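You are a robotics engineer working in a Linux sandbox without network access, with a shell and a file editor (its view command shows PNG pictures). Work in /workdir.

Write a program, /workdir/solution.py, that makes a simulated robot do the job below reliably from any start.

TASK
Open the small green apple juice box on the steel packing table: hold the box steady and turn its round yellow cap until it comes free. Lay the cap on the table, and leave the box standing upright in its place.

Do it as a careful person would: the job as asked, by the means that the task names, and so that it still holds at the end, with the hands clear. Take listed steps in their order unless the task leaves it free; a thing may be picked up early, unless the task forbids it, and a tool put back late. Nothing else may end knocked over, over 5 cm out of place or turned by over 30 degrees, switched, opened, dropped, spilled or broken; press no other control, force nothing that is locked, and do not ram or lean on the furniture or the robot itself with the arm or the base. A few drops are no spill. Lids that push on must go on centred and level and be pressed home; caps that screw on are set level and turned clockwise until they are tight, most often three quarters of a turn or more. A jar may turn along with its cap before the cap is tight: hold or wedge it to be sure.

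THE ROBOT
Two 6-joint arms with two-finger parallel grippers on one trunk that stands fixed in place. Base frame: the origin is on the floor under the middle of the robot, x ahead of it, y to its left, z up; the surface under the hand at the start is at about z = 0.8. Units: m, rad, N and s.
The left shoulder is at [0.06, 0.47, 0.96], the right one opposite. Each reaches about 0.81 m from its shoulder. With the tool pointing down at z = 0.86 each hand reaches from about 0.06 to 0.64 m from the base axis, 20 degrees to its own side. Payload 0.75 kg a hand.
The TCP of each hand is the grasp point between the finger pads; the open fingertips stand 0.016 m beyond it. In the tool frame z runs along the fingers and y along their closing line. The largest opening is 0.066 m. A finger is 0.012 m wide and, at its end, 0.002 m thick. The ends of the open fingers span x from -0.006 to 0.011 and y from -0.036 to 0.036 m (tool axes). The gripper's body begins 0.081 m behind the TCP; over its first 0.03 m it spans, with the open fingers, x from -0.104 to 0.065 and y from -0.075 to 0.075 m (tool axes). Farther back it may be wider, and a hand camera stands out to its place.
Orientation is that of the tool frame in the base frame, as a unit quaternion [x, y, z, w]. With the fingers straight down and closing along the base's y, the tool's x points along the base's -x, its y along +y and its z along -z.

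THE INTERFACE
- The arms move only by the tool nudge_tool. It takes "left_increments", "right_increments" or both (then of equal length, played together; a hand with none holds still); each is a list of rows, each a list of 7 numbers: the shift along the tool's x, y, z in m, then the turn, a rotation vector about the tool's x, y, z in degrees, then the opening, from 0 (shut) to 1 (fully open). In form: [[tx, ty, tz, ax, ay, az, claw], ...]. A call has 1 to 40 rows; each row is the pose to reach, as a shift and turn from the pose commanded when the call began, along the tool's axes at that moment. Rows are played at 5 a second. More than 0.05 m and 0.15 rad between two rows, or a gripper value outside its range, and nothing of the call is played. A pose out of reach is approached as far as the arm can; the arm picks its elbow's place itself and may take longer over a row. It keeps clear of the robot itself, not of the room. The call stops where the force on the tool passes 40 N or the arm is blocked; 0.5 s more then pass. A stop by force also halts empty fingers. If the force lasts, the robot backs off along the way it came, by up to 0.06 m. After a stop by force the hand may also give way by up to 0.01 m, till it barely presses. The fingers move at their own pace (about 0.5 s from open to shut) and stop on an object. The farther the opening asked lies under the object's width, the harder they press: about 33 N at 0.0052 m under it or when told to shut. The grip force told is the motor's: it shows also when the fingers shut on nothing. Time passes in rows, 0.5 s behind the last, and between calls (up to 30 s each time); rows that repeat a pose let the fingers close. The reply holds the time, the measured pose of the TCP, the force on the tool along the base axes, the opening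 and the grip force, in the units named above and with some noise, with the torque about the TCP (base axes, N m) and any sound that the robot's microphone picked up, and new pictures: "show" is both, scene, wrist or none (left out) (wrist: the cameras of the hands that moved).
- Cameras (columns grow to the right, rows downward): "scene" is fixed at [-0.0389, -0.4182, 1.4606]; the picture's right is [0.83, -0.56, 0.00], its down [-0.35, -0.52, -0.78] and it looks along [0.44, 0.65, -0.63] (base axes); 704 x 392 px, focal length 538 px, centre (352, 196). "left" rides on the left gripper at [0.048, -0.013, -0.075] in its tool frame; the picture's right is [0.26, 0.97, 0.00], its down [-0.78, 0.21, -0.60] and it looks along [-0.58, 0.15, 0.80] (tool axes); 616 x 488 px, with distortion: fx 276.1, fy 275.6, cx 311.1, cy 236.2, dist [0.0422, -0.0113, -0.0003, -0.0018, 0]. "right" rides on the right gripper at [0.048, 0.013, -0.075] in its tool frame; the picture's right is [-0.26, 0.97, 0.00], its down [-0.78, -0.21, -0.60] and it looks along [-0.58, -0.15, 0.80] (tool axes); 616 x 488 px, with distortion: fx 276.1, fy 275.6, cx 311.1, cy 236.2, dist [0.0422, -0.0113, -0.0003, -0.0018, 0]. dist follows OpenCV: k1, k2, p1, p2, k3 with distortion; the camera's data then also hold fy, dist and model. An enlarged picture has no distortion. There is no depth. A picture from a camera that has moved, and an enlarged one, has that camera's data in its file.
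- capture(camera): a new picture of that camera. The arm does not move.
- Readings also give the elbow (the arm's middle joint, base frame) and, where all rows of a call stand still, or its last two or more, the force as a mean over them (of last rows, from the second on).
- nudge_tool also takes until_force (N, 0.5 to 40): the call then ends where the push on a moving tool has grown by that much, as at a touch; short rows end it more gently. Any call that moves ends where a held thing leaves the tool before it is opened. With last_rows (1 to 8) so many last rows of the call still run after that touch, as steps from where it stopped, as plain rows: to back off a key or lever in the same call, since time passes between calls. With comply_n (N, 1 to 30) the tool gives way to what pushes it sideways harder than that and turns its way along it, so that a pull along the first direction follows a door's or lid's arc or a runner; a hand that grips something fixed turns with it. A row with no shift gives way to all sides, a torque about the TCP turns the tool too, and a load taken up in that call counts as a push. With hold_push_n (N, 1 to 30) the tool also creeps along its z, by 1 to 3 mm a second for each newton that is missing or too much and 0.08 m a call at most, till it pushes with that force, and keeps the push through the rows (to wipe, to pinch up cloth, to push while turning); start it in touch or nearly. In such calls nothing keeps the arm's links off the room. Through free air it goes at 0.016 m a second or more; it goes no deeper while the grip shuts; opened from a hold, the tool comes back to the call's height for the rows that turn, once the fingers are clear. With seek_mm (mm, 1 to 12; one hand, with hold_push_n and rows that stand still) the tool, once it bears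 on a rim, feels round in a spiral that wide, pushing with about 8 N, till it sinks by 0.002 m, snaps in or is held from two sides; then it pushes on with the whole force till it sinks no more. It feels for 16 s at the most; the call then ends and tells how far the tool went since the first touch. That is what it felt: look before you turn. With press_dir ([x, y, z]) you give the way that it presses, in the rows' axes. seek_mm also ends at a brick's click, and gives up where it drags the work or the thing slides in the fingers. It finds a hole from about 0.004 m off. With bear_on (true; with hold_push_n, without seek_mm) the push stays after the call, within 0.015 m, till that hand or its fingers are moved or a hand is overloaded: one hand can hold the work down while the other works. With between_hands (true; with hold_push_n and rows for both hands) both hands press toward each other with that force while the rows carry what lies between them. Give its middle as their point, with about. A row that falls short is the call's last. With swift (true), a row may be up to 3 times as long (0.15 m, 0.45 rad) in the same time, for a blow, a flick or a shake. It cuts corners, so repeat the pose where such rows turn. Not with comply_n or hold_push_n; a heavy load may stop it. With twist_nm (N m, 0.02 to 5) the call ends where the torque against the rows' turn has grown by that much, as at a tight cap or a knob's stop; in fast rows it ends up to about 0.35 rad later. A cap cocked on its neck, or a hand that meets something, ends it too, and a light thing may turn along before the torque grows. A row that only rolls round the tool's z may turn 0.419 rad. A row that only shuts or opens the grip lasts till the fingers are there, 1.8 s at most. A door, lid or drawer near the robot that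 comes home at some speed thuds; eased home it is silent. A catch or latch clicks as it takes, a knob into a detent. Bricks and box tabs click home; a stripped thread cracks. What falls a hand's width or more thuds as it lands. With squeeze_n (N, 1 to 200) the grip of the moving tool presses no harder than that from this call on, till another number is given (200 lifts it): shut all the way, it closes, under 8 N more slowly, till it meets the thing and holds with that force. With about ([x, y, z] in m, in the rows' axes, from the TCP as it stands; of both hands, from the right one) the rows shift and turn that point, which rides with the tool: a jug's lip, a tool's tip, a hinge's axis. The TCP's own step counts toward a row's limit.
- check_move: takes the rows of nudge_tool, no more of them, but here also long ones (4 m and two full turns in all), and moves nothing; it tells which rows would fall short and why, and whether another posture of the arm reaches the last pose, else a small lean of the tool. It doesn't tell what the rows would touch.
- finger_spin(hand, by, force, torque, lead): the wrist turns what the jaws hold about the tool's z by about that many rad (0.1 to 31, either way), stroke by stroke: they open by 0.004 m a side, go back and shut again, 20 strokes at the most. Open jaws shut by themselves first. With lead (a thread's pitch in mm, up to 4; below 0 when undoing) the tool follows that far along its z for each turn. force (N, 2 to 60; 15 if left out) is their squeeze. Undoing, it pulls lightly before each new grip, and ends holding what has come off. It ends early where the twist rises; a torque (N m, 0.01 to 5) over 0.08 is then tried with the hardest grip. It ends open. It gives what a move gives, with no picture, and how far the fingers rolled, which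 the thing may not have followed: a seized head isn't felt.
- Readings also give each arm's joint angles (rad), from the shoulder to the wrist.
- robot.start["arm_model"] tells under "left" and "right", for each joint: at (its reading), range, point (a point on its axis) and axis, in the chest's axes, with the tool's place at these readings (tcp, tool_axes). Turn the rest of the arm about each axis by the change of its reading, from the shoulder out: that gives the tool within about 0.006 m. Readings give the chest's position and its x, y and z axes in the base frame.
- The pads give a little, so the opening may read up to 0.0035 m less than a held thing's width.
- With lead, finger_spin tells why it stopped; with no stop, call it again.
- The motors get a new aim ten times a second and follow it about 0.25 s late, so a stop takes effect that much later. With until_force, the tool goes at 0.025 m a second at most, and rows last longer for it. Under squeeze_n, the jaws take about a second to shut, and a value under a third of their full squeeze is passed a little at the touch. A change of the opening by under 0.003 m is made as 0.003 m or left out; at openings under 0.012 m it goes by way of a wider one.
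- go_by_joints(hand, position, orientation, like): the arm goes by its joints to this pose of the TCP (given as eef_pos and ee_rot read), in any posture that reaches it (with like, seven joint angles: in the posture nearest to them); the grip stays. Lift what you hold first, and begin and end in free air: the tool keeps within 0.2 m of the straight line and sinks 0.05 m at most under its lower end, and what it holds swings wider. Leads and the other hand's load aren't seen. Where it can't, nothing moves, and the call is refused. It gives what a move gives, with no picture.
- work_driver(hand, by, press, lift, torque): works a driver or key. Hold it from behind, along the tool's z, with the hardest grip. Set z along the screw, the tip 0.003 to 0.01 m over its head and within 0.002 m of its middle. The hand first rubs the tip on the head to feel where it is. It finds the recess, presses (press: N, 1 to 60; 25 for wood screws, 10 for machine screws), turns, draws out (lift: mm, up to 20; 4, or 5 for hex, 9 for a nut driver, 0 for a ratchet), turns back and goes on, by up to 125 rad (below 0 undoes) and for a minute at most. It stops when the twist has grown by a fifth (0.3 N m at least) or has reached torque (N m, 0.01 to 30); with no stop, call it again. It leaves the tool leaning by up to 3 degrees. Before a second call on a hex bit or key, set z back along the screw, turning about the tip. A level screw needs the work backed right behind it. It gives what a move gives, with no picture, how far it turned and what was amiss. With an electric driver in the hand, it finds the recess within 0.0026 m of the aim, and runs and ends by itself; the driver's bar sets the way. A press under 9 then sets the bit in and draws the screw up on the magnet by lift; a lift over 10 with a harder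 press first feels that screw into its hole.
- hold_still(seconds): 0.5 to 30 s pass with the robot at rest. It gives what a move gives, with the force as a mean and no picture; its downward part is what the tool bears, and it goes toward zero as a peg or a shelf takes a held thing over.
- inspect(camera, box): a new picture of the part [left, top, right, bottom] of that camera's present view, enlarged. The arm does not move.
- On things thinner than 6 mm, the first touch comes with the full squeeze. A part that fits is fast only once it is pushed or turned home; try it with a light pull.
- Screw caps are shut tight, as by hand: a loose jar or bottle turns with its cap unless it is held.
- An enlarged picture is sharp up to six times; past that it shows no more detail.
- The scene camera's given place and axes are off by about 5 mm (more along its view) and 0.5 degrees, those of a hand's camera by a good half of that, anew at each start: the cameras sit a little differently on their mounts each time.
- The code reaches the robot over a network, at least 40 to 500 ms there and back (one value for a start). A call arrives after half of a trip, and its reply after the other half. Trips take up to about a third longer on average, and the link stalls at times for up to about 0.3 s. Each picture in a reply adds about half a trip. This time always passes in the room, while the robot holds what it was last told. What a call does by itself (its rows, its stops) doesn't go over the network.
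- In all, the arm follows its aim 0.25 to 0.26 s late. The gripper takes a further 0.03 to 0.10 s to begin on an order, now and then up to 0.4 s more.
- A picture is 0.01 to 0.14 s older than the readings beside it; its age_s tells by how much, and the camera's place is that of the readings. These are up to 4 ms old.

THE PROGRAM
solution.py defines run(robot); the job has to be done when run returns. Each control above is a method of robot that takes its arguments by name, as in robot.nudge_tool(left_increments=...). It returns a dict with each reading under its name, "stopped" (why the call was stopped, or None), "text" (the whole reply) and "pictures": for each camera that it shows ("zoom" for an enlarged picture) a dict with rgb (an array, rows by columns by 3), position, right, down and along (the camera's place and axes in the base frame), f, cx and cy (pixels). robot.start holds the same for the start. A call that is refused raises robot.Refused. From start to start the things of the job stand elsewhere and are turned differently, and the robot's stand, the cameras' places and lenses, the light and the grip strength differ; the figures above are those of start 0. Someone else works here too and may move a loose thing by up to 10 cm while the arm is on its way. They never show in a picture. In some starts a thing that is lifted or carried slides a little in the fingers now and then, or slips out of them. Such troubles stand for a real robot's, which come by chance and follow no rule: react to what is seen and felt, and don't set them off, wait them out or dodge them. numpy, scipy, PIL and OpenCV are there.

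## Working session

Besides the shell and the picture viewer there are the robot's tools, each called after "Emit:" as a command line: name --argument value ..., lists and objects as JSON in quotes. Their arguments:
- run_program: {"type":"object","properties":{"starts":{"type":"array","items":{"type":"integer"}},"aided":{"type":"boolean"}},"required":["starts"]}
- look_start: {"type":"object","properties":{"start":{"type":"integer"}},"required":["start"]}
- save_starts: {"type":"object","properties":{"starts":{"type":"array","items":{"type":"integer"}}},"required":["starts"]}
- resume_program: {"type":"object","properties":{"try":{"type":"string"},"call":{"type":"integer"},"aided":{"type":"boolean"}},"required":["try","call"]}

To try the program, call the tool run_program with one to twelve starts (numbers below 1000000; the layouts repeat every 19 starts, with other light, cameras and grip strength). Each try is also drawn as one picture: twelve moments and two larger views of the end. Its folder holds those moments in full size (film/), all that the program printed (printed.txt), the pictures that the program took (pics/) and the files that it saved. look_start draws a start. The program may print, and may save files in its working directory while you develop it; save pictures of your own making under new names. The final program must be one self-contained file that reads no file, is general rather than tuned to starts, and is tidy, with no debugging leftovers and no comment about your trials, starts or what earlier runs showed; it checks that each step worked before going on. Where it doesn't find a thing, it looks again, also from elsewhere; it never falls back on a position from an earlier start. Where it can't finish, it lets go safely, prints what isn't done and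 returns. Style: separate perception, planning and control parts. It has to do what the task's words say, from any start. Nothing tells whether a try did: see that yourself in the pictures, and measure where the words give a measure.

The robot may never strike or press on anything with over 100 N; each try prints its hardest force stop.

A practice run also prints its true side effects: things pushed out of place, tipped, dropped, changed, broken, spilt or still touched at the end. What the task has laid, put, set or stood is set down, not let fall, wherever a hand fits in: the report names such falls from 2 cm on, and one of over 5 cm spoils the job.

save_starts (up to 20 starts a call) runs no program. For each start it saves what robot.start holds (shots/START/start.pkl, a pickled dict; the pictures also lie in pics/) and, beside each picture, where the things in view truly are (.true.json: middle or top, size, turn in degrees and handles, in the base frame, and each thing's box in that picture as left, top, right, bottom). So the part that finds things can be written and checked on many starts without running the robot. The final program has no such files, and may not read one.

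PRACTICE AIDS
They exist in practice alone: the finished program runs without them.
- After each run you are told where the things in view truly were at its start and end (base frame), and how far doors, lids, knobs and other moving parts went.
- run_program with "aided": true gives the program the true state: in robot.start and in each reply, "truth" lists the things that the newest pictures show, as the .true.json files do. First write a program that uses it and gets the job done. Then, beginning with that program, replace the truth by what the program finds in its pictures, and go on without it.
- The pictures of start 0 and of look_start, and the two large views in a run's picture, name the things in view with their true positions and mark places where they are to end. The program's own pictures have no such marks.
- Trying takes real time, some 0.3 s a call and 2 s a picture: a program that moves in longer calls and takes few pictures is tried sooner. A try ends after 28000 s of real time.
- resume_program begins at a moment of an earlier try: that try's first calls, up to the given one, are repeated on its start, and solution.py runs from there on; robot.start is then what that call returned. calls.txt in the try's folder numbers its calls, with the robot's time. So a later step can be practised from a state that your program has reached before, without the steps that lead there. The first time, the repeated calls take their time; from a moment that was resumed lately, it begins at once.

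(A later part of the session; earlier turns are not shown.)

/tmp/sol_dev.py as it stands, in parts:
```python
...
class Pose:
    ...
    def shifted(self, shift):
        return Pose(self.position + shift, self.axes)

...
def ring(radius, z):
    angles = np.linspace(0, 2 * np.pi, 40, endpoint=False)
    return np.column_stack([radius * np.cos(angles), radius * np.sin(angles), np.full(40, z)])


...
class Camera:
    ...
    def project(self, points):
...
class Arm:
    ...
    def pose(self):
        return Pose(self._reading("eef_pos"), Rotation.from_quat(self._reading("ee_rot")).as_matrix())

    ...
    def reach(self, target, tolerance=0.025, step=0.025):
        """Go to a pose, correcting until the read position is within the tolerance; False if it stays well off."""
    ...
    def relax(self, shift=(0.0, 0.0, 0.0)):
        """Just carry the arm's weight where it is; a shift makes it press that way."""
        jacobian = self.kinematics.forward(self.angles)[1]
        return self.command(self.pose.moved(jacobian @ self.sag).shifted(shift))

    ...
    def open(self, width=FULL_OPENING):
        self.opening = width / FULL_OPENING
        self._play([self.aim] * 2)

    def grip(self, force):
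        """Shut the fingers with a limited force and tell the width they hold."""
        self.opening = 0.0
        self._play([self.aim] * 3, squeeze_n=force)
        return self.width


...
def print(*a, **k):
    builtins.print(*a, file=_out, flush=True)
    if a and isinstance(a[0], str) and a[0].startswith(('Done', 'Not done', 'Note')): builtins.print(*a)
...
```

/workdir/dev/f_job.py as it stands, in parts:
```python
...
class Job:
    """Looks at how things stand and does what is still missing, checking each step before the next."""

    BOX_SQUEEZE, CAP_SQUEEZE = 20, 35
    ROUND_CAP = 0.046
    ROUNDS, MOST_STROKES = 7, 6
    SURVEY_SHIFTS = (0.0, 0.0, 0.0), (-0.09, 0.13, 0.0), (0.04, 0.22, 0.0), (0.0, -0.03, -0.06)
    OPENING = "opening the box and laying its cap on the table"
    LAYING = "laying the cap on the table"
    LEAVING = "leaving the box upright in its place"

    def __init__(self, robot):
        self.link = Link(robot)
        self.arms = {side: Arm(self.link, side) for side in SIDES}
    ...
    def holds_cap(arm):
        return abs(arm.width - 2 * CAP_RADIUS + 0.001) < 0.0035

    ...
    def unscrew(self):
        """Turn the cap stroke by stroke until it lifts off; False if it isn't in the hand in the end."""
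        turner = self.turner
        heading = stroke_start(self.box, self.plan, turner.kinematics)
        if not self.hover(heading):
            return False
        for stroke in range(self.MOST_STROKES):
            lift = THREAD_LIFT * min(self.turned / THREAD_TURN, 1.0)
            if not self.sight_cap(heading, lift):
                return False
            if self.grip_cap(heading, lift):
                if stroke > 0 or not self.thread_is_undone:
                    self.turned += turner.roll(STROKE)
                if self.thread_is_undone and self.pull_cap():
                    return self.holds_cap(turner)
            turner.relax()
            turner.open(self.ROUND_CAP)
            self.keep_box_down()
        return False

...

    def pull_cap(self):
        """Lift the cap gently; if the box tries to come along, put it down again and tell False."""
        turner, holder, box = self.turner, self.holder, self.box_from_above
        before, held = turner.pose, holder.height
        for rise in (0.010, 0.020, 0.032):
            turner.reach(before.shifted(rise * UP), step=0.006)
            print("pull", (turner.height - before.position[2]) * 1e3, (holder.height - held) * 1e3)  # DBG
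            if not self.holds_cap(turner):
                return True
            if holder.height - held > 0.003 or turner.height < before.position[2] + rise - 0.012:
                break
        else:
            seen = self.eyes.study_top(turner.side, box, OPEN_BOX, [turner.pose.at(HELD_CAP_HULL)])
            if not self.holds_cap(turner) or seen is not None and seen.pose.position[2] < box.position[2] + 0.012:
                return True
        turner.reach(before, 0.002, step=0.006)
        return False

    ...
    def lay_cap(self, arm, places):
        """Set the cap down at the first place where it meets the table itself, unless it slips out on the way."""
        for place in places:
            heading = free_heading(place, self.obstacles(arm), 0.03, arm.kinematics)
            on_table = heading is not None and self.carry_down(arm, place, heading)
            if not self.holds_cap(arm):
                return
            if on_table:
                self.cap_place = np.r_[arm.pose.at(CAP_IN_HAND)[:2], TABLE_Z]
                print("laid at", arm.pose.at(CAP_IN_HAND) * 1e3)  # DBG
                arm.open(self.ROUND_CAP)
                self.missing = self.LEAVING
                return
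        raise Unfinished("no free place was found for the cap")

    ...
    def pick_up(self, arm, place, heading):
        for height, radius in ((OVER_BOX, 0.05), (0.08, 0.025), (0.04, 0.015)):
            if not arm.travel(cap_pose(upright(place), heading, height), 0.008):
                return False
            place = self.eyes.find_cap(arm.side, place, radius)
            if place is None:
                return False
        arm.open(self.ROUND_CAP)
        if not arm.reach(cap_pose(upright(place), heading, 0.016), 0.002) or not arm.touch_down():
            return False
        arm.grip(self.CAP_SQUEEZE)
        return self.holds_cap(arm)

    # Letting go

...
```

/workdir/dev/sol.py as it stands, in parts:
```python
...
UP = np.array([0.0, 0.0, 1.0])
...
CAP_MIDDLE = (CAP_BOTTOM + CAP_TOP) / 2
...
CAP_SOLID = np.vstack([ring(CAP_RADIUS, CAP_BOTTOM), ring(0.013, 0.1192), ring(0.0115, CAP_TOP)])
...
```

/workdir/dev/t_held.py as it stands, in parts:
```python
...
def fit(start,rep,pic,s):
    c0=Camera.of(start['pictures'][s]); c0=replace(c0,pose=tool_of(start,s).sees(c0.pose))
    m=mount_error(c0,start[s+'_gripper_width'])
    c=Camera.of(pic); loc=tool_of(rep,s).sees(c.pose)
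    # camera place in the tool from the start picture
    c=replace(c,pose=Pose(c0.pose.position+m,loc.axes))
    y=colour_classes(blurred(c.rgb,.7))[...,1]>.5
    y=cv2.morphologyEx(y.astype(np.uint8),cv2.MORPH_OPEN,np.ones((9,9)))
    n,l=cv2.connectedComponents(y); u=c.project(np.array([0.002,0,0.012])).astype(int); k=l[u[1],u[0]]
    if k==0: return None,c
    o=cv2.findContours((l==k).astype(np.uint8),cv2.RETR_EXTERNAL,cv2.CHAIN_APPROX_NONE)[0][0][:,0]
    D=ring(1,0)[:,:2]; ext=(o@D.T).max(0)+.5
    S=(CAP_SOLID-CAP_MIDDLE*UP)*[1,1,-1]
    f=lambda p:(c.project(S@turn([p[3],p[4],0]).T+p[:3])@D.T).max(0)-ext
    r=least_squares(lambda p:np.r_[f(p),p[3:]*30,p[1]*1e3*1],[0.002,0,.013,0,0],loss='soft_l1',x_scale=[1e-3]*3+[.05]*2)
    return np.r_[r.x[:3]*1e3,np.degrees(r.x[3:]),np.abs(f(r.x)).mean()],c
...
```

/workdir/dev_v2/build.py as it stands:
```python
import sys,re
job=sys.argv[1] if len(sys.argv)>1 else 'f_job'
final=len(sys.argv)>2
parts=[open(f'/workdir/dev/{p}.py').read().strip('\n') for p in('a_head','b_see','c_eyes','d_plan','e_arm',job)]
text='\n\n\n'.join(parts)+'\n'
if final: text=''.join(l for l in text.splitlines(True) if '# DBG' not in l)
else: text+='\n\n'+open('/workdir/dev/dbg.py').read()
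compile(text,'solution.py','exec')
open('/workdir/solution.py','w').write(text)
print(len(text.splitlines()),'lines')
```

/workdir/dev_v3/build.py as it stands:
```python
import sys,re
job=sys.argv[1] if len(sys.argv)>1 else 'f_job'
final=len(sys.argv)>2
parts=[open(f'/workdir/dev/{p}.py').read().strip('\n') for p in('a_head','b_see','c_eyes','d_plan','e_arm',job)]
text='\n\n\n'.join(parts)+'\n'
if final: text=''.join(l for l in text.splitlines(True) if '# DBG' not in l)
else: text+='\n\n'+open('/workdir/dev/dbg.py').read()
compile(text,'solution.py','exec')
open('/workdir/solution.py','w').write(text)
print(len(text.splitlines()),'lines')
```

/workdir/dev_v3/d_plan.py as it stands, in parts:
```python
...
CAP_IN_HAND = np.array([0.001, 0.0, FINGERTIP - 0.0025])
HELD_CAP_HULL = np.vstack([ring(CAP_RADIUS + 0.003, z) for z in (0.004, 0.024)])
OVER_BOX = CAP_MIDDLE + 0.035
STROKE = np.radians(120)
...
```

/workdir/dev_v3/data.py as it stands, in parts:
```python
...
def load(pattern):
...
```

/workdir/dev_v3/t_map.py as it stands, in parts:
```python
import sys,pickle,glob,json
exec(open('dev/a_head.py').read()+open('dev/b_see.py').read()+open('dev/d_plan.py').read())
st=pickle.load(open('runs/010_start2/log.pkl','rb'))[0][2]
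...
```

Emit:
resume_program --try "runs/022_start5013" --call 49 --aided true

```text
start 5013: the program ran to its end; ended at 71 s after 1 calls; force stops 0; side effects: juice is still touched; juice/cap is still touched; picture: runs/027_start5013/film.png
truly, at the start (base frame, m): juice box middle [0.333, -0.132, 0.859], turned 176.0 degrees; lid middle [0.333, -0.132, 0.916], turned 176.0 degrees; rubber stamp middle [0.51, 0.07, 0.839], turned -90.0 degrees; tare key middle [0.517, 0.17, 0.841], slid to -0.0 (shut 0.0, open 0.002); packing slip middle [0.52, -0.03, 0.8], turned -90.0 degrees; marker pen middle [0.472, 0.25, 0.809], turned -90.0 degrees; nut bag middle [0.6, -0.33, 0.815]; void slip middle [0.51, -0.17, 0.8], its own corners [[0.468, -0.11, 0.8], [0.477, -0.235, 0.8], [0.552, -0.23, 0.8], [0.543, -0.105, 0.8]], 100% lying open; label roll middle [0.58, -0.15, 0.838], turned -90.0 degrees; print key middle [0.677, -0.045, 0.89], slid to -0.0 (shut 0.0, open 0.002); tape gun roll middle [0.575, -0.64, 0.888], turned to -0.0 degrees (shut 0.0, open 360.0)
truly, at the end (base frame, m): juice box middle [0.334, -0.134, 0.859], turned 174.0 degrees; lid middle [0.334, -0.134, 0.919], turned 52.0 degrees; void slip middle [0.51, -0.17, 0.8], its own corners [[0.468, -0.11, 0.8], [0.477, -0.235, 0.8], [0.552, -0.23, 0.8], [0.543, -0.105, 0.8]], 100% lying open; packing slip middle [0.52, -0.03, 0.8], turned -90.0 degrees; label roll middle [0.58, -0.15, 0.838], turned -90.0 degrees; rubber stamp middle [0.51, 0.07, 0.839], turned -90.0 degrees; nut bag middle [0.6, -0.33, 0.815]; print key middle [0.677, -0.045, 0.89], slid to -0.0 (shut 0.0, open 0.002); tare key middle [0.517, 0.17, 0.841], slid to -0.0 (shut 0.0, open 0.002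); ink pad middle [0.715, -0.185, 0.808], turned -90.0 degrees; label printer middle [0.727, -0.01, 0.844], turned -90.0 degrees; marker pen middle [0.472, 0.25, 0.809], turned -90.0 degrees; printer lid middle [0.763, -0.01, 0.903], turned to -0.0 degrees (shut 0.0, open 100.0); label roll middle [0.762, -0.01, 0.847], turned -90.0 degrees
truly, parts that move: tare key slides from 0 (shut) to 2 (open) mm: -0 at the start, -0 to -0 on the way, -0 at the end; print key slides from 0 (shut) to 2 (open) mm: -0 at the start, -0 to -0 on the way, -0 at the end; tape gun roll turns from 0 (shut) to 360 (open) degrees: -0 at the start, -0 to -0 on the way, -0 at the end; printer lid turns from 0 (shut) to 100 (open) degrees: -0 at the start, -0 to -0 on the way, -0 at the end
70.6 [0.3387, -0.1295, 0.9291] [-4.2, -4.8, 0.9] 0.0262 31.9 [([0.334, -0.134, 0.919], 0)] [0.3365, -0.127, 0.8978]
```

Emit:
resume_program --try "runs/022_start5013" --call 51 --aided true

```text
start 5013: the program ran to its end; ended at 77 s after 1 calls; force stops 0; side effects: juice is still touched; juice/cap is still touched; picture: runs/028_start5013/film.png
truly, at the start (base frame, m): juice box middle [0.333, -0.132, 0.859], turned 176.0 degrees; lid middle [0.333, -0.132, 0.916], turned 176.0 degrees; rubber stamp middle [0.51, 0.07, 0.839], turned -90.0 degrees; tare key middle [0.517, 0.17, 0.841], slid to -0.0 (shut 0.0, open 0.002); packing slip middle [0.52, -0.03, 0.8], turned -90.0 degrees; marker pen middle [0.472, 0.25, 0.809], turned -90.0 degrees; nut bag middle [0.6, -0.33, 0.815]; void slip middle [0.51, -0.17, 0.8], its own corners [[0.468, -0.11, 0.8], [0.477, -0.235, 0.8], [0.552, -0.23, 0.8], [0.543, -0.105, 0.8]], 100% lying open; label roll middle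 [0.58, -0.15, 0.838], turned -90.0 degrees; print key middle [0.677, -0.045, 0.89], slid to -0.0 (shut 0.0, open 0.002); tape gun roll middle [0.575, -0.64, 0.888], turned to -0.0 degrees (shut 0.0, open 360.0)
truly, at the end (base frame, m): juice box middle [0.335, -0.134, 0.859], turned 174.0 degrees; lid middle [0.336, -0.133, 0.92], turned 172.0 degrees; void slip middle [0.51, -0.17, 0.8], its own corners [[0.468, -0.11, 0.8], [0.477, -0.235, 0.8], [0.552, -0.23, 0.8], [0.543, -0.105, 0.8]], 100% lying open; packing slip middle [0.52, -0.03, 0.8], turned -90.0 degrees; label roll middle [0.58, -0.15, 0.838], turned -90.0 degrees; rubber stamp middle [0.51, 0.07, 0.839], turned -90.0 degrees; nut bag middle [0.6, -0.33, 0.815]; print key middle [0.677, -0.045, 0.89], slid to -0.0 (shut 0.0, open 0.002); ink pad middle [0.715, -0.185, 0.808], turned -90.0 degrees; label printer middle [0.727, -0.01, 0.844], turned -90.0 degrees; marker pen middle [0.472, 0.25, 0.809], turned -90.0 degrees
truly, parts that move: tare key slides from 0 (shut) to 2 (open) mm: -0 at the start, -0 to -0 on the way, -0 at the end; print key slides from 0 (shut) to 2 (open) mm: -0 at the start, -0 to -0 on the way, -0 at the end; tape gun roll turns from 0 (shut) to 360 (open) degrees: -0 at the start, -0 to -0 on the way, -0 at the end; printer lid turns from 0 (shut) to 100 (open) degrees: -0 at the start, -0 to -0 on the way, -0 at the end
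76.0 [0.3371, -0.1279, 0.9301] [-1.3, 0.7, 1.8] 0.0259 31.8 [([0.336, -0.133, 0.92], 3)] [0.3378, -0.1265, 0.8979]
```

Emit:
resume_program --try "runs/022_start5013" --call 52 --aided true

```text
start 5013: the program ran to its end; ended at 78 s after 1 calls; force stops 0; side effects: juice is still touched; juice/cap is still touched; picture: runs/029_start5013/film.png
truly, at the start (base frame, m): juice box middle [0.333, -0.132, 0.859], turned 176.0 degrees; lid middle [0.333, -0.132, 0.916], turned 176.0 degrees; rubber stamp middle [0.51, 0.07, 0.839], turned -90.0 degrees; tare key middle [0.517, 0.17, 0.841], slid to -0.0 (shut 0.0, open 0.002); packing slip middle [0.52, -0.03, 0.8], turned -90.0 degrees; marker pen middle [0.472, 0.25, 0.809], turned -90.0 degrees; nut bag middle [0.6, -0.33, 0.815]; void slip middle [0.51, -0.17, 0.8], its own corners [[0.468, -0.11, 0.8], [0.477, -0.235, 0.8], [0.552, -0.23, 0.8], [0.543, -0.105, 0.8]], 100% lying open; label roll middle [0.58, -0.15, 0.838], turned -90.0 degrees; print key middle [0.677, -0.045, 0.89], slid to -0.0 (shut 0.0, open 0.002); tape gun roll middle [0.575, -0.64, 0.888], turned to -0.0 degrees (shut 0.0, open 360.0)
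truly, at the end (base frame, m): juice box middle [0.334, -0.134, 0.859], turned 174.0 degrees; lid middle [0.336, -0.133, 0.929], turned 172.0 degrees; void slip middle [0.51, -0.17, 0.8], its own corners [[0.468, -0.11, 0.8], [0.477, -0.235, 0.8], [0.552, -0.23, 0.8], [0.543, -0.105, 0.8]], 100% lying open; packing slip middle [0.52, -0.03, 0.8], turned -90.0 degrees; label roll middle [0.58, -0.15, 0.838], turned -90.0 degrees; rubber stamp middle [0.51, 0.07, 0.839], turned -90.0 degrees; nut bag middle [0.6, -0.33, 0.815]; print key middle [0.677, -0.045, 0.89], slid to -0.0 (shut 0.0, open 0.002); ink pad middle [0.715, -0.185, 0.808], turned -90.0 degrees; label printer middle [0.727, -0.01, 0.844], turned -90.0 degrees; marker pen middle [0.472, 0.25, 0.809], turned -90.0 degrees
truly, parts that move: tare key slides from 0 (shut) to 2 (open) mm: -0 at the start, -0 to -0 on the way, -0 at the end; print key slides from 0 (shut) to 2 (open) mm: -0 at the start, -0 to -0 on the way, -0 at the end; tape gun roll turns from 0 (shut) to 360 (open) degrees: -0 at the start, -0 to -0 on the way, -0 at the end; printer lid turns from 0 (shut) to 100 (open) degrees: -0 at the start, -0 to -0 on the way, -0 at the end
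77.4 [0.3374, -0.1277, 0.9391] [-7.5, -8.5, -6.0] 0.0259 31.8 [([0.336, -0.133, 0.929], 3)] [0.337, -0.1268, 0.8978]
```

Emit:
resume_program --try "runs/022_start5013" --call 53 --aided true

```text
start 5013: the program ran to its end; ended at 80 s after 1 calls; force stops 0; side effects: juice is still touched; juice/cap is still touched; picture: runs/030_start5013/film.png
truly, at the start (base frame, m): juice box middle [0.333, -0.132, 0.859], turned 176.0 degrees; lid middle [0.333, -0.132, 0.916], turned 176.0 degrees; rubber stamp middle [0.51, 0.07, 0.839], turned -90.0 degrees; tare key middle [0.517, 0.17, 0.841], slid to -0.0 (shut 0.0, open 0.002); packing slip middle [0.52, -0.03, 0.8], turned -90.0 degrees; marker pen middle [0.472, 0.25, 0.809], turned -90.0 degrees; nut bag middle [0.6, -0.33, 0.815]; void slip middle [0.51, -0.17, 0.8], its own corners [[0.468, -0.11, 0.8], [0.477, -0.235, 0.8], [0.552, -0.23, 0.8], [0.543, -0.105, 0.8]], 100% lying open; label roll middle [0.58, -0.15, 0.838], turned -90.0 degrees; print key middle [0.677, -0.045, 0.89], slid to -0.0 (shut 0.0, open 0.002); tape gun roll middle [0.575, -0.64, 0.888], turned to -0.0 degrees (shut 0.0, open 360.0)
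truly, at the end (base frame, m): juice box middle [0.334, -0.134, 0.859], turned 174.0 degrees; lid middle [0.336, -0.134, 0.941], turned 172.0 degrees; void slip middle [0.51, -0.17, 0.8], its own corners [[0.468, -0.11, 0.8], [0.477, -0.235, 0.8], [0.552, -0.23, 0.8], [0.543, -0.105, 0.8]], 100% lying open; packing slip middle [0.52, -0.03, 0.8], turned -90.0 degrees; label roll middle [0.58, -0.15, 0.838], turned -90.0 degrees; rubber stamp middle [0.51, 0.07, 0.839], turned -90.0 degrees; nut bag middle [0.6, -0.33, 0.815]; print key middle [0.677, -0.045, 0.89], slid to -0.0 (shut 0.0, open 0.002); ink pad middle [0.715, -0.185, 0.808], turned -90.0 degrees; label printer middle [0.727, -0.01, 0.844], turned -90.0 degrees; marker pen middle [0.472, 0.25, 0.809], turned -90.0 degrees
truly, parts that move: tare key slides from 0 (shut) to 2 (open) mm: -0 at the start, -0 to -0 on the way, -0 at the end; print key slides from 0 (shut) to 2 (open) mm: -0 at the start, -0 to -0 on the way, -0 at the end; tape gun roll turns from 0 (shut) to 360 (open) degrees: -0 at the start, -0 to -0 on the way, -0 at the end; printer lid turns from 0 (shut) to 100 (open) degrees: -0 at the start, -0 to -0 on the way, -0 at the end
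79.0 [0.3373, -0.1286, 0.9507] [-1.9, -0.6, -9.4] 0.0259 31.8 [([0.336, -0.134, 0.941], 3)] [0.337, -0.1269, 0.8978]
```

```bash
cd /workdir && cat > dev/t_held2.py <<'EOF'
import sys; sys.path.insert(0,'dev')
from t_held import *
ims=[]
def add(st,r,pic,s,tag):
    p,c=fit(st,r,pic,s); im=c.rgb.copy()
    S=(CAP_SOLID-CAP_MIDDLE*UP)*[1,1,-1]+[0.001,0,0.0135]
    cv2.polylines(im,[cv2.convexHull(c.project(S).astype(np.int32))],True,(255,0,255),1)
    u=c.project(np.array([0.001,0,0.0135])); h=abs(c.project(np.array([0.001,0.028,0.0135]))-u).max()
    M=np.array([[150/h,0,150-u[0]*150/h],[0,150/h,160-u[1]*150/h]]); im=cv2.warpAffine(im,M,(300,300))
    cv2.putText(im,tag,(2,14),0,.5,(255,0,255),1); ims.append(im)
st=pickle.load(open('runs/023_start5013/log.pkl','rb'))[0][2]
for d in sys.argv[1:]:
    r,p=pickle.load(open(f'runs/{d}_start5013/probe.pkl','rb'))[0]; add(st,r,p['pictures']['zoom'],'right','t=%.1f'%r['time'])
cv2.imwrite('pics/held.png',np.hstack(ims)[...,::-1])
EOF
python3 dev/t_held2.py 027 028 029 030 026
```

```text
(no output)
```

View /workdir/pics/held.png

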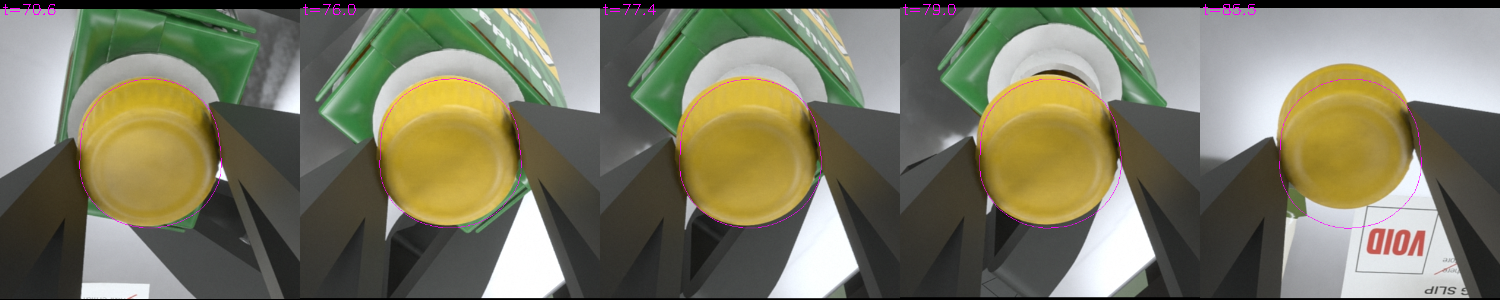

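```bash
cd /workdir && cat > dev/t_slip.py <<'EOF'
import sys,glob,pickle,numpy as np
from scipy.spatial.transform import Rotation
np.set_printoptions(precision=0,suppress=True,linewidth=200)
for d in sum([sorted(glob.glob('runs/%s_*'%a)) for a in sys.argv[1:]],[]):
    try: L=pickle.load(open(d+'/log.pkl','rb'))
    except Exception: continue
    out=[]
    for n,k,r in L:
        if 'left_eef_pos' not in r: continue
        lid=[x for x in r.get('truth',[]) if x['name']=='lid' and x['centre'][0]<.8]
        for s in('left','right'):
            if lid and .022<r[s+'_gripper_width']<.029:
                c=np.array(lid[0]['centre']); p=np.array(r[s+'_eef_pos'])
                if np.linalg.norm(c-p)<.04 and (c[2]>.922 or c[2]<.91): out.append((c[2]*1e3,(p[2]-c[2])*1e3,lid[0].get('tilt')))
    if out:
        o=np.array(out,float); j=np.diff(o[:,1]); 
        print(d[5:],' '.join('%d:%.0f/%d'%tuple(x) for x in o[:7]),'<<<' if (j[:5]>3).any() else '')
EOF
timeout 550 python3 dev/t_slip.py 009 010 012 013 014 015 016 018 020 023
```

```text
009_start11 933:13/1 951:13/2 953:13/3 953:13/3 953:13/3 953:13/3 952:13/3 
009_start2 923:18/2 924:13/2 925:14/2 925:18/3 925:18/3 <<<
009_start4 923:11/3 923:11/3 
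009_start7 934:12/3 952:13/3 956:12/4 956:12/4 956:12/4 956:12/4 956:13/4 
009_start9 934:9/1 956:10/2 946:10/1 827:10/1 823:10/1 819:10/1 814:10/1 
010_start11 932:11/1 950:11/1 949:10/2 951:11/1 829:11/1 823:11/1 820:11/1 
010_start14 932:13/0 953:13/1 942:13/2 948:12/1 829:13/1 824:12/1 820:13/1 
010_start15 932:13/7 954:14/7 945:12/6 953:12/1 829:13/1 826:12/1 821:12/1 
010_start16 935:10/2 950:9/2 949:12/3 826:12/2 820:12/2 817:12/2 812:12/2 
010_start17 925:15/2 925:15/2 927:14/2 927:15/2 924:15/2 927:15/2 933:14/2 
010_start18 936:13/1 949:14/1 942:14/1 951:13/1 828:14/1 823:14/1 820:14/1 
010_start2 934:15/8 959:15/8 948:19/10 829:17/9 824:18/9 820:18/9 817:17/9 <<<
010_start3 938:14/2 954:15/2 945:14/1 826:15/1 821:15/1 817:15/1 814:15/1 
010_start4 936:14/4 952:13/4 951:13/4 829:13/4 824:13/4 821:13/4 816:14/4 
010_start5 933:13/3 951:13/3 947:14/2 826:14/1 821:14/1 817:14/1 813:13/1 
010_start7 934:13/5 951:13/6 951:12/1 951:12/3 827:13/2 822:13/2 819:13/2 
010_start8 930:11/2 949:11/2 958:12/4 829:12/3 825:12/3 820:12/3 817:12/3 
012_start0 926:11/4 944:11/3 953:11/3 943:12/0 953:12/1 832:12/0 827:12/0 
012_start1 928:15/9 937:15/9 952:16/10 943:15/2 955:14/6 828:14/5 823:14/5 
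012_start102 930:13/1 937:13/0 951:13/1 951:13/2 955:13/3 829:13/2 824:13/2 
012_start17 938:11/2 941:10/2 956:11/3 957:10/4 834:11/3 828:12/3 823:12/3 
013_start0 927:10/3 944:10/3 948:11/3 950:11/3 
013_start1 932:15/9 938:14/9 956:14/9 929:16/20 945:16/19 951:17/20 942:15/10 
013_start13 927:12/3 924:12/3 923:13/3 929:11/2 941:11/2 953:11/1 953:11/2 
013_start14 928:13/2 939:14/2 953:14/3 955:13/1 830:14/0 825:14/1 822:14/1 
013_start18 930:13/1 941:14/1 950:13/1 940:13/1 953:12/2 829:14/1 825:13/1 
013_start4 928:13/4 
013_start5 928:12/2 939:12/3 952:12/3 956:12/6 831:12/5 826:11/5 822:11/5 
013_start9 926:8/1 941:9/1 950:9/1 946:9/1 961:9/2 833:10/1 828:10/1 
014_start0 928:11/5 940:10/5 948:11/5 944:11/2 958:12/1 833:11/2 828:12/2 
014_start1 930:16/8 944:16/8 951:16/8 953:15/5 828:15/5 824:15/5 820:15/5 
014_start13 928:12/1 942:11/2 952:12/1 953:12/1 957:12/2 828:15/2 823:15/2 
014_start14 927:14/2 940:14/2 952:15/2 954:14/3 830:15/2 826:14/2 821:15/2 
014_start18 929:15/1 937:15/1 952:15/1 939:15/1 949:14/3 828:15/3 824:15/3 
014_start9 928:10/2 940:10/2 951:10/2 946:11/1 956:10/2 834:10/1 829:10/1 
016_start0 927:12/5 940:12/5 950:12/5 960:12/6 951:12/6 806:9/0 952:10/1 
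016_start1 928:13/7 942:14/7 951:13/7 
016_start13 930:13/3 940:14/3 952:13/3 948:16/2 951:16/3 806:10/0 950:10/1 <<<
016_start14 929:12/2 938:12/2 953:12/2 950:12/2 806:11/0 949:11/1 957:10/2 
016_start4 932:14/2 939:14/2 923:12/1 940:11/0 952:12/1 956:11/2 831:11/0 
016_start5 927:12/2 940:12/2 952:12/2 952:12/2 806:10/1 953:10/2 956:10/4 
016_start9 928:10/3 942:9/3 952:10/3 954:11/3 806:10/0 954:10/1 956:11/1 
018_start17 926:11/2 940:12/2 949:12/2 957:11/3 835:13/3 828:13/3 824:12/3 
018_start18 932:15/1 925:15/1 923:12/1 927:12/1 925:12/0 924:12/0 923:12/0 
018_start2 930:14/1 942:15/1 952:15/1 955:16/3 825:17/4 822:17/4 818:17/4 
018_start4 930:13/6 937:13/5 951:13/4 954:13/4 829:14/4 825:13/5 822:13/4 
020_start14 928:14/1 940:13/1 951:14/1 952:13/1 830:13/1 825:14/1 821:13/1 
020_start2 929:15/1 941:15/1 950:15/2 957:14/3 834:13/3 829:12/3 825:12/3 
020_start5 934:12/2 938:12/2 959:11/2 945:12/1 955:14/1 834:14/0 830:13/0 
023_start5013 928:10/3 941:10/4 951:10/3 956:13/6 825:16/6 821:16/6 817:15/6 
```

```bash
cd /workdir && cat > solution.py <<'EOF'
import numpy as np
def run(robot):
    def show(r):
        t=[(x['centre'], x.get('tilt')) for x in r.get('truth',[]) if x['name']=='lid']
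        print(r['time'], r['right_eef_pos'], r['right_gripper_width'], r['right_grip_force'], t, r['stopped'])
    show(robot.nudge_tool(right_increments=[[0,0,0,0,0,0,0]]*3, squeeze_n=10, show='wrist'))
    for k in range(5):
        r=robot.nudge_tool(right_increments=[[0,0,(-1)**k*0.02*(i+1),0,0,0,0] for i in range(6)], show='wrist'); show(r)
        if r['stopped']: break
    show(robot.hold_still(seconds=3))
EOF
```

```text
(no output)
```

Emit:
resume_program --try "runs/022_start5013" --call 57 --aided true

```text
start 5013: the program ran to its end; ended at 102 s after 7 calls; force stops 0; side effects: juice is still touched; juice/cap is still touched; picture: runs/031_start5013/film.png
truly, at the start (base frame, m): juice box middle [0.333, -0.132, 0.859], turned 176.0 degrees; lid middle [0.333, -0.132, 0.916], turned 176.0 degrees; rubber stamp middle [0.51, 0.07, 0.839], turned -90.0 degrees; tare key middle [0.517, 0.17, 0.841], slid to -0.0 (shut 0.0, open 0.002); packing slip middle [0.52, -0.03, 0.8], turned -90.0 degrees; marker pen middle [0.472, 0.25, 0.809], turned -90.0 degrees; nut bag middle [0.6, -0.33, 0.815]; void slip middle [0.51, -0.17, 0.8], its own corners [[0.468, -0.11, 0.8], [0.477, -0.235, 0.8], [0.552, -0.23, 0.8], [0.543, -0.105, 0.8]], 100% lying open; label roll middle [0.58, -0.15, 0.838], turned -90.0 degrees; print key middle [0.677, -0.045, 0.89], slid to -0.0 (shut 0.0, open 0.002); tape gun roll middle [0.575, -0.64, 0.888], turned to -0.0 degrees (shut 0.0, open 360.0)
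truly, at the end (base frame, m): juice box middle [0.334, -0.134, 0.859], turned 174.0 degrees; lid middle [0.392, -0.278, 0.843], turned 51.0 degrees; void slip middle [0.51, -0.17, 0.8], its own corners [[0.468, -0.11, 0.8], [0.477, -0.235, 0.8], [0.552, -0.23, 0.8], [0.543, -0.105, 0.8]], 100% lying open; nut bag middle [0.6, -0.33, 0.815]; packing slip middle [0.52, -0.03, 0.8], turned -90.0 degrees; label roll middle [0.58, -0.15, 0.838], turned -90.0 degrees; ink pad middle [0.715, -0.185, 0.808], turned -90.0 degrees; print key middle [0.677, -0.045, 0.89], slid to -0.0 (shut 0.0, open 0.002); tape gun roller middle [0.518, -0.64, 0.812], turned to 0.0 degrees (shut 0.0, open 360.0); label printer middle [0.727, -0.01, 0.844], turned -90.0 degrees; tape gun roll middle [0.575, -0.64, 0.888], turned to -0.0 degrees (shut 0.0, open 360.0); sealer arm middle [0.78, -0.428, 0.917], turned to -22.0 degrees (shut -22.0, open 1.0); sealer timer dial middle [0.731, -0.535, 0.813], turned to 30.0 degrees (shut -90.0, open 90.0); tape gun middle [0.616, -0.64, 0.85], turned 0.0 degrees; bag sealer middle [0.782, -0.47, 0.841], turned -90.0 degrees
truly, parts that move: tare key slides from 0 (shut) to 2 (open) mm: -0 at the start, -0 to -0 on the way, -0 at the end; print key slides from 0 (shut) to 2 (open) mm: -0 at the start, -0 to -0 on the way, -0 at the end; tape gun roll turns from 0 (shut) to 360 (open) degrees: -0 at the start, -0 to -0 on the way, -0 at the end; tape gun roller turns from 0 (shut) to 360 (open) degrees: 0 at the start, 0 to 0 on the way, 0 at the end; sealer arm turns from -22 (shut) to 1 (open) degrees: -22 at the start, -22 to -22 on the way, -22 at the end; printer lid turns from 0 (shut) to 100 (open) degrees: -0 at the start, -0 to -0 on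 the way, -0 at the end; sealer timer dial turns from -90 (shut) to 90 (open) degrees: 30 at the start, 30 to 30 on the way, 30 at the end
87.0 [0.3917, -0.2795, 0.9673] 0.0262 10.8 [([0.386, -0.279, 0.954], 6)] None
89.3 [0.3969, -0.2773, 0.8587] 0.0262 11.0 [([0.394, -0.278, 0.845], 6)] None
91.5 [0.3886, -0.2797, 0.9612] 0.0262 10.5 [([0.383, -0.279, 0.948], 7)] None
93.7 [0.3964, -0.2771, 0.8589] 0.0262 10.9 [([0.393, -0.278, 0.845], 6)] None
95.9 [0.3875, -0.2803, 0.9608] 0.0262 11.0 [([0.382, -0.28, 0.948], 7)] None
98.2 [0.396, -0.2776, 0.8585] 0.0262 10.9 [([0.393, -0.278, 0.845], 6)] None
102.1 [0.3949, -0.2777, 0.857] 0.0262 10.6 [([0.392, -0.278, 0.843], 6)] None
```

```bash
cd /workdir && python3 - <<'EOF'
p='dev/f_job.py'; s=open(p).read()
s=s.replace('''    BOX_SQUEEZE, CAP_SQUEEZE = 20, 35
    ROUND_CAP = 0.046
''','''    BOX_SQUEEZE, CAP_SQUEEZE, CARRY_SQUEEZE = 20, 35, 10
    ROUND_CAP, ALONG_CAP = 0.046, 0.031
''')
s=s.replace('''                if self.thread_is_undone and self.pull_cap():
                    return self.holds_cap(turner)
''','''                if self.thread_is_undone and self.deepen_grip() and self.pull_cap():
                    turner.grip(self.CARRY_SQUEEZE)
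                    return self.holds_cap(turner)
''')
s=s.replace('''    def pull_cap(self):
''','''    def deepen_grip(self):
        """Slide the fingers down past the cap's rim, so that a small slip doesn't lose it."""
        turner = self.turner
        turner.relax()
        turner.open(self.ALONG_CAP)
        turner.reach(turner.pose.shifted(-DEEPER_GRIP * UP), 0.0015)
        turner.grip(self.CAP_SQUEEZE)
        return self.holds_cap(turner)

    def pull_cap(self):
''')
s=s.replace('''        arm.grip(self.CAP_SQUEEZE)
        return self.holds_cap(arm)

    # Letting go''','''        arm.grip(self.CARRY_SQUEEZE)
        return self.holds_cap(arm)

    # Letting go''')
s=s.replace('''                print("laid at", arm.pose.at(CAP_IN_HAND) * 1e3)  # DBG
''','''                print("laid at", arm.pose.at(CAP_IN_HAND) * 1e3); self.eyes.robot.inspect(camera=arm.side, box=[200, 80, 440, 300])  # DBG
''')
open(p,'w').write(s)
p='dev/d_plan.py'; s=open(p).read()
s=s.replace('''HELD_CAP_HULL = np.vstack([ring(CAP_RADIUS + 0.003, z) for z in (0.004, 0.024)])
''','''DEEPER_GRIP = 0.006
HELD_CAP_HULL = np.vstack([ring(CAP_RADIUS + 0.003, z) for z in (-0.002, 0.021)])
''')
open(p,'w').write(s)
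EOF
python3 dev/build.py
```

```text
1357 lines
```

Emit:
run_program --starts '[5013,13,2,1]' --aided true

```text
start 5013: the program ran to its end; ended at 127 s after 87 calls; force stops 0; side effects: none; picture: runs/032_start5013/film.png
truly, at the start (base frame, m): juice box middle [0.333, -0.132, 0.859], turned 176.0 degrees; lid middle [0.333, -0.132, 0.916], turned 176.0 degrees; rubber stamp middle [0.51, 0.07, 0.839], turned -90.0 degrees; tare key middle [0.517, 0.17, 0.841], slid to -0.0 (shut 0.0, open 0.002); packing slip middle [0.52, -0.03, 0.8], turned -90.0 degrees; marker pen middle [0.472, 0.25, 0.809], turned -90.0 degrees; nut bag middle [0.6, -0.33, 0.815]; void slip middle [0.51, -0.17, 0.8], its own corners [[0.468, -0.11, 0.8], [0.477, -0.235, 0.8], [0.552, -0.23, 0.8], [0.543, -0.105, 0.8]], 100% lying open; label roll middle [0.58, -0.15, 0.838], turned -90.0 degrees; print key middle [0.677, -0.045, 0.89], slid to -0.0 (shut 0.0, open 0.002); tape gun roll middle [0.575, -0.64, 0.888], turned to -0.0 degrees (shut 0.0, open 360.0)
truly, at the end (base frame, m): juice box middle [0.338, -0.135, 0.859], turned 175.0 degrees; rubber stamp middle [0.51, 0.07, 0.839], turned -90.0 degrees; lid middle [0.389, -0.282, 0.805], turned 50.0 degrees; packing slip middle [0.52, -0.03, 0.8], turned -90.0 degrees; nut bag middle [0.6, -0.33, 0.815]; void slip middle [0.51, -0.17, 0.8], its own corners [[0.468, -0.11, 0.8], [0.477, -0.235, 0.8], [0.552, -0.23, 0.8], [0.543, -0.105, 0.8]], 100% lying open; label roll middle [0.58, -0.15, 0.838], turned -90.0 degrees; print key middle [0.677, -0.045, 0.89], slid to -0.0 (shut 0.0, open 0.002); tape gun roll middle [0.575, -0.64, 0.888], turned to -0.0 degrees (shut 0.0, open 360.0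)
truly, parts that move: tare key slides from 0 (shut) to 2 (open) mm: -0 at the start, -0 to -0 on the way, -0 at the end; print key slides from 0 (shut) to 2 (open) mm: -0 at the start, -0 to -0 on the way, -0 at the end; tape gun roll turns from 0 (shut) to 360 (open) degrees: -0 at the start, -0 to -0 on the way, -0 at the end; printer lid turns from 0 (shut) to 100 (open) degrees: -0 at the start, -0 to -0 on the way, -0 at the end; tape gun roller turns from 0 (shut) to 360 (open) degrees: 0 at the start, 0 to 0 on the way, 0 at the end; sealer arm turns from -22 (shut) to 1 (open) degrees: -22 at the start, -22 to -22 on the way, -22 at the end; sealer timer dial turns from -90 (shut) to 90 (open) degrees: 30 at the start, 30 to 30 on the way, 30 at the end
Done: the box stands open in its place and its cap lies on the table.

start 13: the program ran to its end; ended at 120 s after 94 calls; force stops 0; side effects: none; picture: runs/032_start13/film.png
truly, at the start (base frame, m): juice box middle [0.338, -0.115, 0.859], turned -137.0 degrees; lid middle [0.338, -0.115, 0.916], turned -137.0 degrees; rubber stamp middle [0.51, 0.07, 0.839], turned -90.0 degrees; tare key middle [0.517, 0.17, 0.841], slid to -0.0 (shut 0.0, open 0.002); packing slip middle [0.52, -0.03, 0.8], turned -90.0 degrees; marker pen middle [0.472, 0.25, 0.809], turned -90.0 degrees; void slip middle [0.51, -0.17, 0.8], its own corners [[0.468, -0.11, 0.8], [0.477, -0.235, 0.8], [0.552, -0.23, 0.8], [0.543, -0.105, 0.8]], 100% lying open; label roll middle [0.58, -0.15, 0.838], turned -90.0 degrees; print key middle [0.677, -0.045, 0.89], slid to -0.0 (shut 0.0, open 0.002); parcel scale middle [0.638, 0.25, 0.826], turned -90.0 degrees; label printer middle [0.727, -0.01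, 0.844], turned -90.0 degrees; printer lid middle [0.763, -0.01, 0.903], turned to -0.0 degrees (shut 0.0, open 100.0)
truly, at the end (base frame, m): juice box middle [0.341, -0.118, 0.859], turned -139.0 degrees; rubber stamp middle [0.51, 0.07, 0.839], turned -90.0 degrees; tare key middle [0.517, 0.17, 0.841], slid to -0.0 (shut 0.0, open 0.002); packing slip middle [0.52, -0.03, 0.8], turned -90.0 degrees; marker pen middle [0.472, 0.25, 0.809], turned -90.0 degrees; void slip middle [0.51, -0.17, 0.8], its own corners [[0.468, -0.11, 0.8], [0.477, -0.235, 0.8], [0.552, -0.23, 0.8], [0.543, -0.105, 0.8]], 100% lying open; lid middle [0.354, -0.255, 0.805], turned 58.0 degrees; label roll middle [0.58, -0.15, 0.838], turned -90.0 degrees; print key middle [0.677, -0.045, 0.89], slid to -0.0 (shut 0.0, open 0.002); parcel scale middle [0.638, 0.25, 0.826], turned -90.0 degrees; label printer middle [0.727, -0.01, 0.844], turned -90.0 degrees; printer lid middle [0.763, -0.01, 0.903], turned to -0.0 degrees (shut 0.0, open 100.0)
truly, parts that move: tare key slides from 0 (shut) to 2 (open) mm: -0 at the start, -0 to -0 on the way, -0 at the end; print key slides from 0 (shut) to 2 (open) mm: -0 at the start, -0 to -0 on the way, -0 at the end; printer lid turns from 0 (shut) to 100 (open) degrees: -0 at the start, -0 to -0 on the way, -0 at the end; tape gun roller turns from 0 (shut) to 360 (open) degrees: 0 at the start, 0 to 0 on the way, 0 at the end; tape gun roll turns from 0 (shut) to 360 (open) degrees: -0 at the start, -0 to -0 on the way, -0 at the end
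Done: the box stands open in its place and its cap lies on the table.

start 2: the program ran to its end; ended at 115 s after 108 calls; force stops 0; side effects: none; picture: runs/032_start2/film.png
truly, at the start (base frame, m): juice box middle [0.453, 0.08, 0.859], turned -12.0 degrees; lid middle [0.453, 0.08, 0.916], turned -12.0 degrees; tare key middle [0.517, 0.22, 0.841], slid to -0.0 (shut 0.0, open 0.002); marker pen middle [0.472, 0.3, 0.809], turned -90.0 degrees; rubber stamp middle [0.51, 0.12, 0.839], turned -90.0 degrees; void slip middle [0.51, -0.12, 0.8], its own corners [[0.468, -0.06, 0.8], [0.477, -0.185, 0.8], [0.552, -0.18, 0.8], [0.543, -0.055, 0.8]], 100% lying open; packing slip middle [0.52, 0.02, 0.8], turned -90.0 degrees; label roll middle [0.58, -0.1, 0.838], turned -90.0 degrees; parcel scale middle [0.638, 0.3, 0.826], turned -90.0 degrees; long parcel carton right flap middle [0.397, 0.661, 1.049], turned to 0.0 degrees (shut 90.0, open -10.0); print key middle [0.677, 0.005, 0.89], slid to -0.0 (shut 0.0, open 0.002)
truly, at the end (base frame, m): juice box middle [0.454, 0.082, 0.859], turned -12.0 degrees; lid middle [0.352, 0.229, 0.805], turned -15.0 degrees; tare key middle [0.517, 0.22, 0.841], slid to -0.0 (shut 0.0, open 0.002); marker pen middle [0.472, 0.3, 0.809], turned -90.0 degrees; rubber stamp middle [0.51, 0.12, 0.839], turned -90.0 degrees; void slip middle [0.51, -0.12, 0.8], its own corners [[0.468, -0.06, 0.8], [0.477, -0.185, 0.8], [0.552, -0.18, 0.8], [0.543, -0.055, 0.8]], 100% lying open; packing slip middle [0.52, 0.02, 0.8], turned -90.0 degrees; label roll middle [0.58, -0.1, 0.838], turned -90.0 degrees; parcel scale middle [0.638, 0.3, 0.826], turned -90.0 degrees; print key middle [0.677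, 0.005, 0.89], slid to -0.0 (shut 0.0, open 0.002); long parcel carton right flap middle [0.397, 0.661, 1.049], turned to 0.0 degrees (shut 90.0, open -10.0)
truly, parts that move: tare key slides from 0 (shut) to 2 (open) mm: -0 at the start, -0 to -0 on the way, -0 at the end; long parcel carton right flap turns from 90 (shut) to -10 (open) degrees: 0 at the start, 0 to 0 on the way, 0 at the end; print key slides from 0 (shut) to 2 (open) mm: -0 at the start, -0 to -0 on the way, -0 at the end; printer lid turns from 0 (shut) to 100 (open) degrees: -0 at the start, -0 to -0 on the way, -0 at the end
Done: the box stands open in its place and its cap lies on the table.

start 1: the program ran to its end; ended at 103 s after 89 calls; force stops 0; side effects: none; picture: runs/032_start1/film.png
truly, at the start (base frame, m): juice box middle [0.339, -0.035, 0.859], turned -162.0 degrees; lid middle [0.339, -0.035, 0.916], turned -162.0 degrees; rubber stamp middle [0.56, 0.07, 0.839], turned -90.0 degrees; tare key middle [0.567, 0.17, 0.841], slid to -0.0 (shut 0.0, open 0.002); marker pen middle [0.522, 0.25, 0.809], turned -90.0 degrees; void slip middle [0.56, -0.17, 0.8], its own corners [[0.518, -0.11, 0.8], [0.527, -0.235, 0.8], [0.602, -0.23, 0.8], [0.593, -0.105, 0.8]], 100% lying open; packing slip middle [0.57, -0.03, 0.8], turned -90.0 degrees; label roll middle [0.63, -0.15, 0.838], turned -90.0 degrees
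truly, at the end (base frame, m): juice box middle [0.341, -0.039, 0.859], turned -163.0 degrees; lid middle [0.352, -0.175, 0.805], turned 73.0 degrees; void slip middle [0.56, -0.17, 0.8], its own corners [[0.518, -0.11, 0.8], [0.527, -0.235, 0.8], [0.602, -0.23, 0.8], [0.593, -0.105, 0.8]], 100% lying open; packing slip middle [0.57, -0.03, 0.8], turned -90.0 degrees; label roll middle [0.63, -0.15, 0.838], turned -90.0 degrees
truly, parts that move: tare key slides from 0 (shut) to 2 (open) mm: -0 at the start, -0 to -0 on the way, -0 at the end; print key slides from 0 (shut) to 2 (open) mm: -0 at the start, -0 to -0 on the way, -0 at the end
Done: the box stands open in its place and its cap lies on the table.
```

```bash
cd /workdir && cat > dev/t_depth.py <<'EOF'
import sys,glob,pickle,numpy as np
# per run: cap height, hand-over-cap (mm), tilt and grip force from the last stroke to the release
for d in sum([sorted(glob.glob('runs/%s_*'%a)) for a in sys.argv[1:]],[]):
    try: L=pickle.load(open(d+'/log.pkl','rb'))
    except Exception: continue
    out=[]
    for n,k,r in L:
        if n!='nudge_tool': continue
        s='left' if 'left_increments' in k else 'right'
        lid=[x for x in r.get('truth',[]) if x['name']=='lid' and x['centre'][0]<.8]
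        if lid and .022<r[s+'_gripper_width']<.033:
            c=np.array(lid[0]['centre']); p=np.array(r[s+'_eef_pos'])
            if np.linalg.norm(c-p)<.04 and (c[2]>.9185 or c[2]<.91):
                t='%d:%.0f/%d%s'%(c[2]*1e3,(p[2]-c[2])*1e3,lid[0].get('tilt'),'o' if r[s+'_gripper_width']>.029 else '')
                if not out or out[-1]!=t: out.append(t)
    print(d[5:],' '.join(out))
EOF
python3 dev/t_depth.py 032; python3 - <<'EOF'
import glob,pickle,cv2,numpy as np
ims=[]
for d in sorted(glob.glob('runs/032_*')):
    L=pickle.load(open(d+'/log.pkl','rb'))
    ims+=[cv2.resize(r['pictures']['zoom']['rgb'],(360,330)) for n,k,r in L if n=='inspect' and k['box']==[200,80,440,300]]
cv2.imwrite('pics/held.png',np.hstack(ims)[...,::-1])
EOF
```

```text
032_start1 919:16/3 919:15/2 921:15/7 920:16/2o 920:9/2o 920:9/2 930:10/2 938:9/1 953:9/1 955:10/1 947:9/5 958:8/5 835:8/6 831:8/6 826:9/6 823:8/6 819:9/6 815:8/6 811:8/6 809:8/6 808:9/5 809:8/6
032_start13 919:11/2 919:12/2 919:12/1 920:12/4 919:13/1o 919:8/1o 919:6/1o 919:7/1o 920:6/1 930:7/2 938:7/1 952:7/1 953:7/2 953:8/3 960:7/3 834:8/3 829:8/3 825:8/3 821:8/3 818:8/3 814:8/3 810:8/3 808:8/3
032_start2 919:19/2 919:14/2 920:15/6 921:15/6 919:17/2o 919:11/2o 919:10/2 924:10/1 942:9/2 954:11/2 955:10/2 958:9/7 836:8/8 832:8/8 827:8/8 823:8/8 819:8/8 816:8/8 811:8/8 808:8/8
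032_start5013 919:9/1 919:9/0 920:9/4 919:10/0o 919:4/0o 919:4/2 928:4/1 939:3/2 952:3/3 954:3/3 964:4/7 837:5/5 832:5/5 827:6/5 823:6/5 820:5/5 815:7/4 811:6/4 809:6/4
```

View /workdir/pics/held.png

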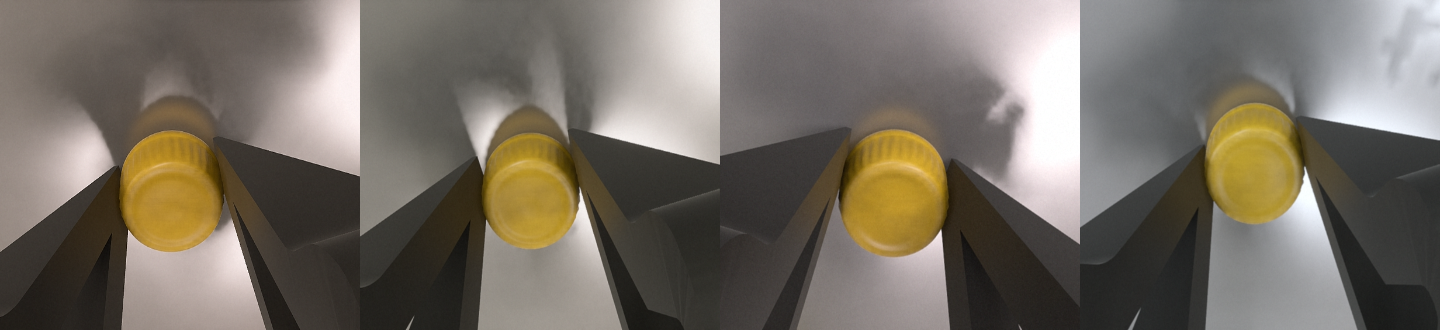

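Emit:
save_starts --starts '[600021,600022,600023,600024,600025,600026,600027,600028,600029,600030,600031,600032,600033,600034,600035,600036,600037,600038,600039,600040]'

```text
shots/600021: start.pkl, pics/000_scene.true.json, pics/000_right.true.json, pics/000_left.true.json
shots/600022: start.pkl, pics/000_scene.true.json, pics/000_right.true.json, pics/000_left.true.json
shots/600023: start.pkl, pics/000_scene.true.json, pics/000_right.true.json, pics/000_left.true.json
shots/600024: start.pkl, pics/000_scene.true.json, pics/000_right.true.json, pics/000_left.true.json
shots/600025: start.pkl, pics/000_scene.true.json, pics/000_right.true.json, pics/000_left.true.json
shots/600026: start.pkl, pics/000_scene.true.json, pics/000_right.true.json, pics/000_left.true.json
shots/600027: start.pkl, pics/000_scene.true.json, pics/000_right.true.json, pics/000_left.true.json
shots/600028: start.pkl, pics/000_scene.true.json, pics/000_right.true.json, pics/000_left.true.json
shots/600029: start.pkl, pics/000_scene.true.json, pics/000_right.true.json, pics/000_left.true.json
shots/600030: start.pkl, pics/000_scene.true.json, pics/000_right.true.json, pics/000_left.true.json
shots/600031: start.pkl, pics/000_scene.true.json, pics/000_right.true.json, pics/000_left.true.json
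shots/600032: start.pkl, pics/000_scene.true.json, pics/000_right.true.json, pics/000_left.true.json
shots/600033: start.pkl, pics/000_scene.true.json, pics/000_right.true.json, pics/000_left.true.json
shots/600034: start.pkl, pics/000_scene.true.json, pics/000_right.true.json, pics/000_left.true.json
shots/600035: start.pkl, pics/000_scene.true.json, pics/000_right.true.json, pics/000_left.true.json
shots/600036: start.pkl, pics/000_scene.true.json, pics/000_right.true.json, pics/000_left.true.json
shots/600037: start.pkl, pics/000_scene.true.json, pics/000_right.true.json, pics/000_left.true.json
shots/600038: start.pkl, pics/000_scene.true.json, pics/000_right.true.json, pics/000_left.true.json
shots/600039: start.pkl, pics/000_scene.true.json, pics/000_right.true.json, pics/000_left.true.json
shots/600040: start.pkl, pics/000_scene.true.json, pics/000_right.true.json, pics/000_left.true.json
```

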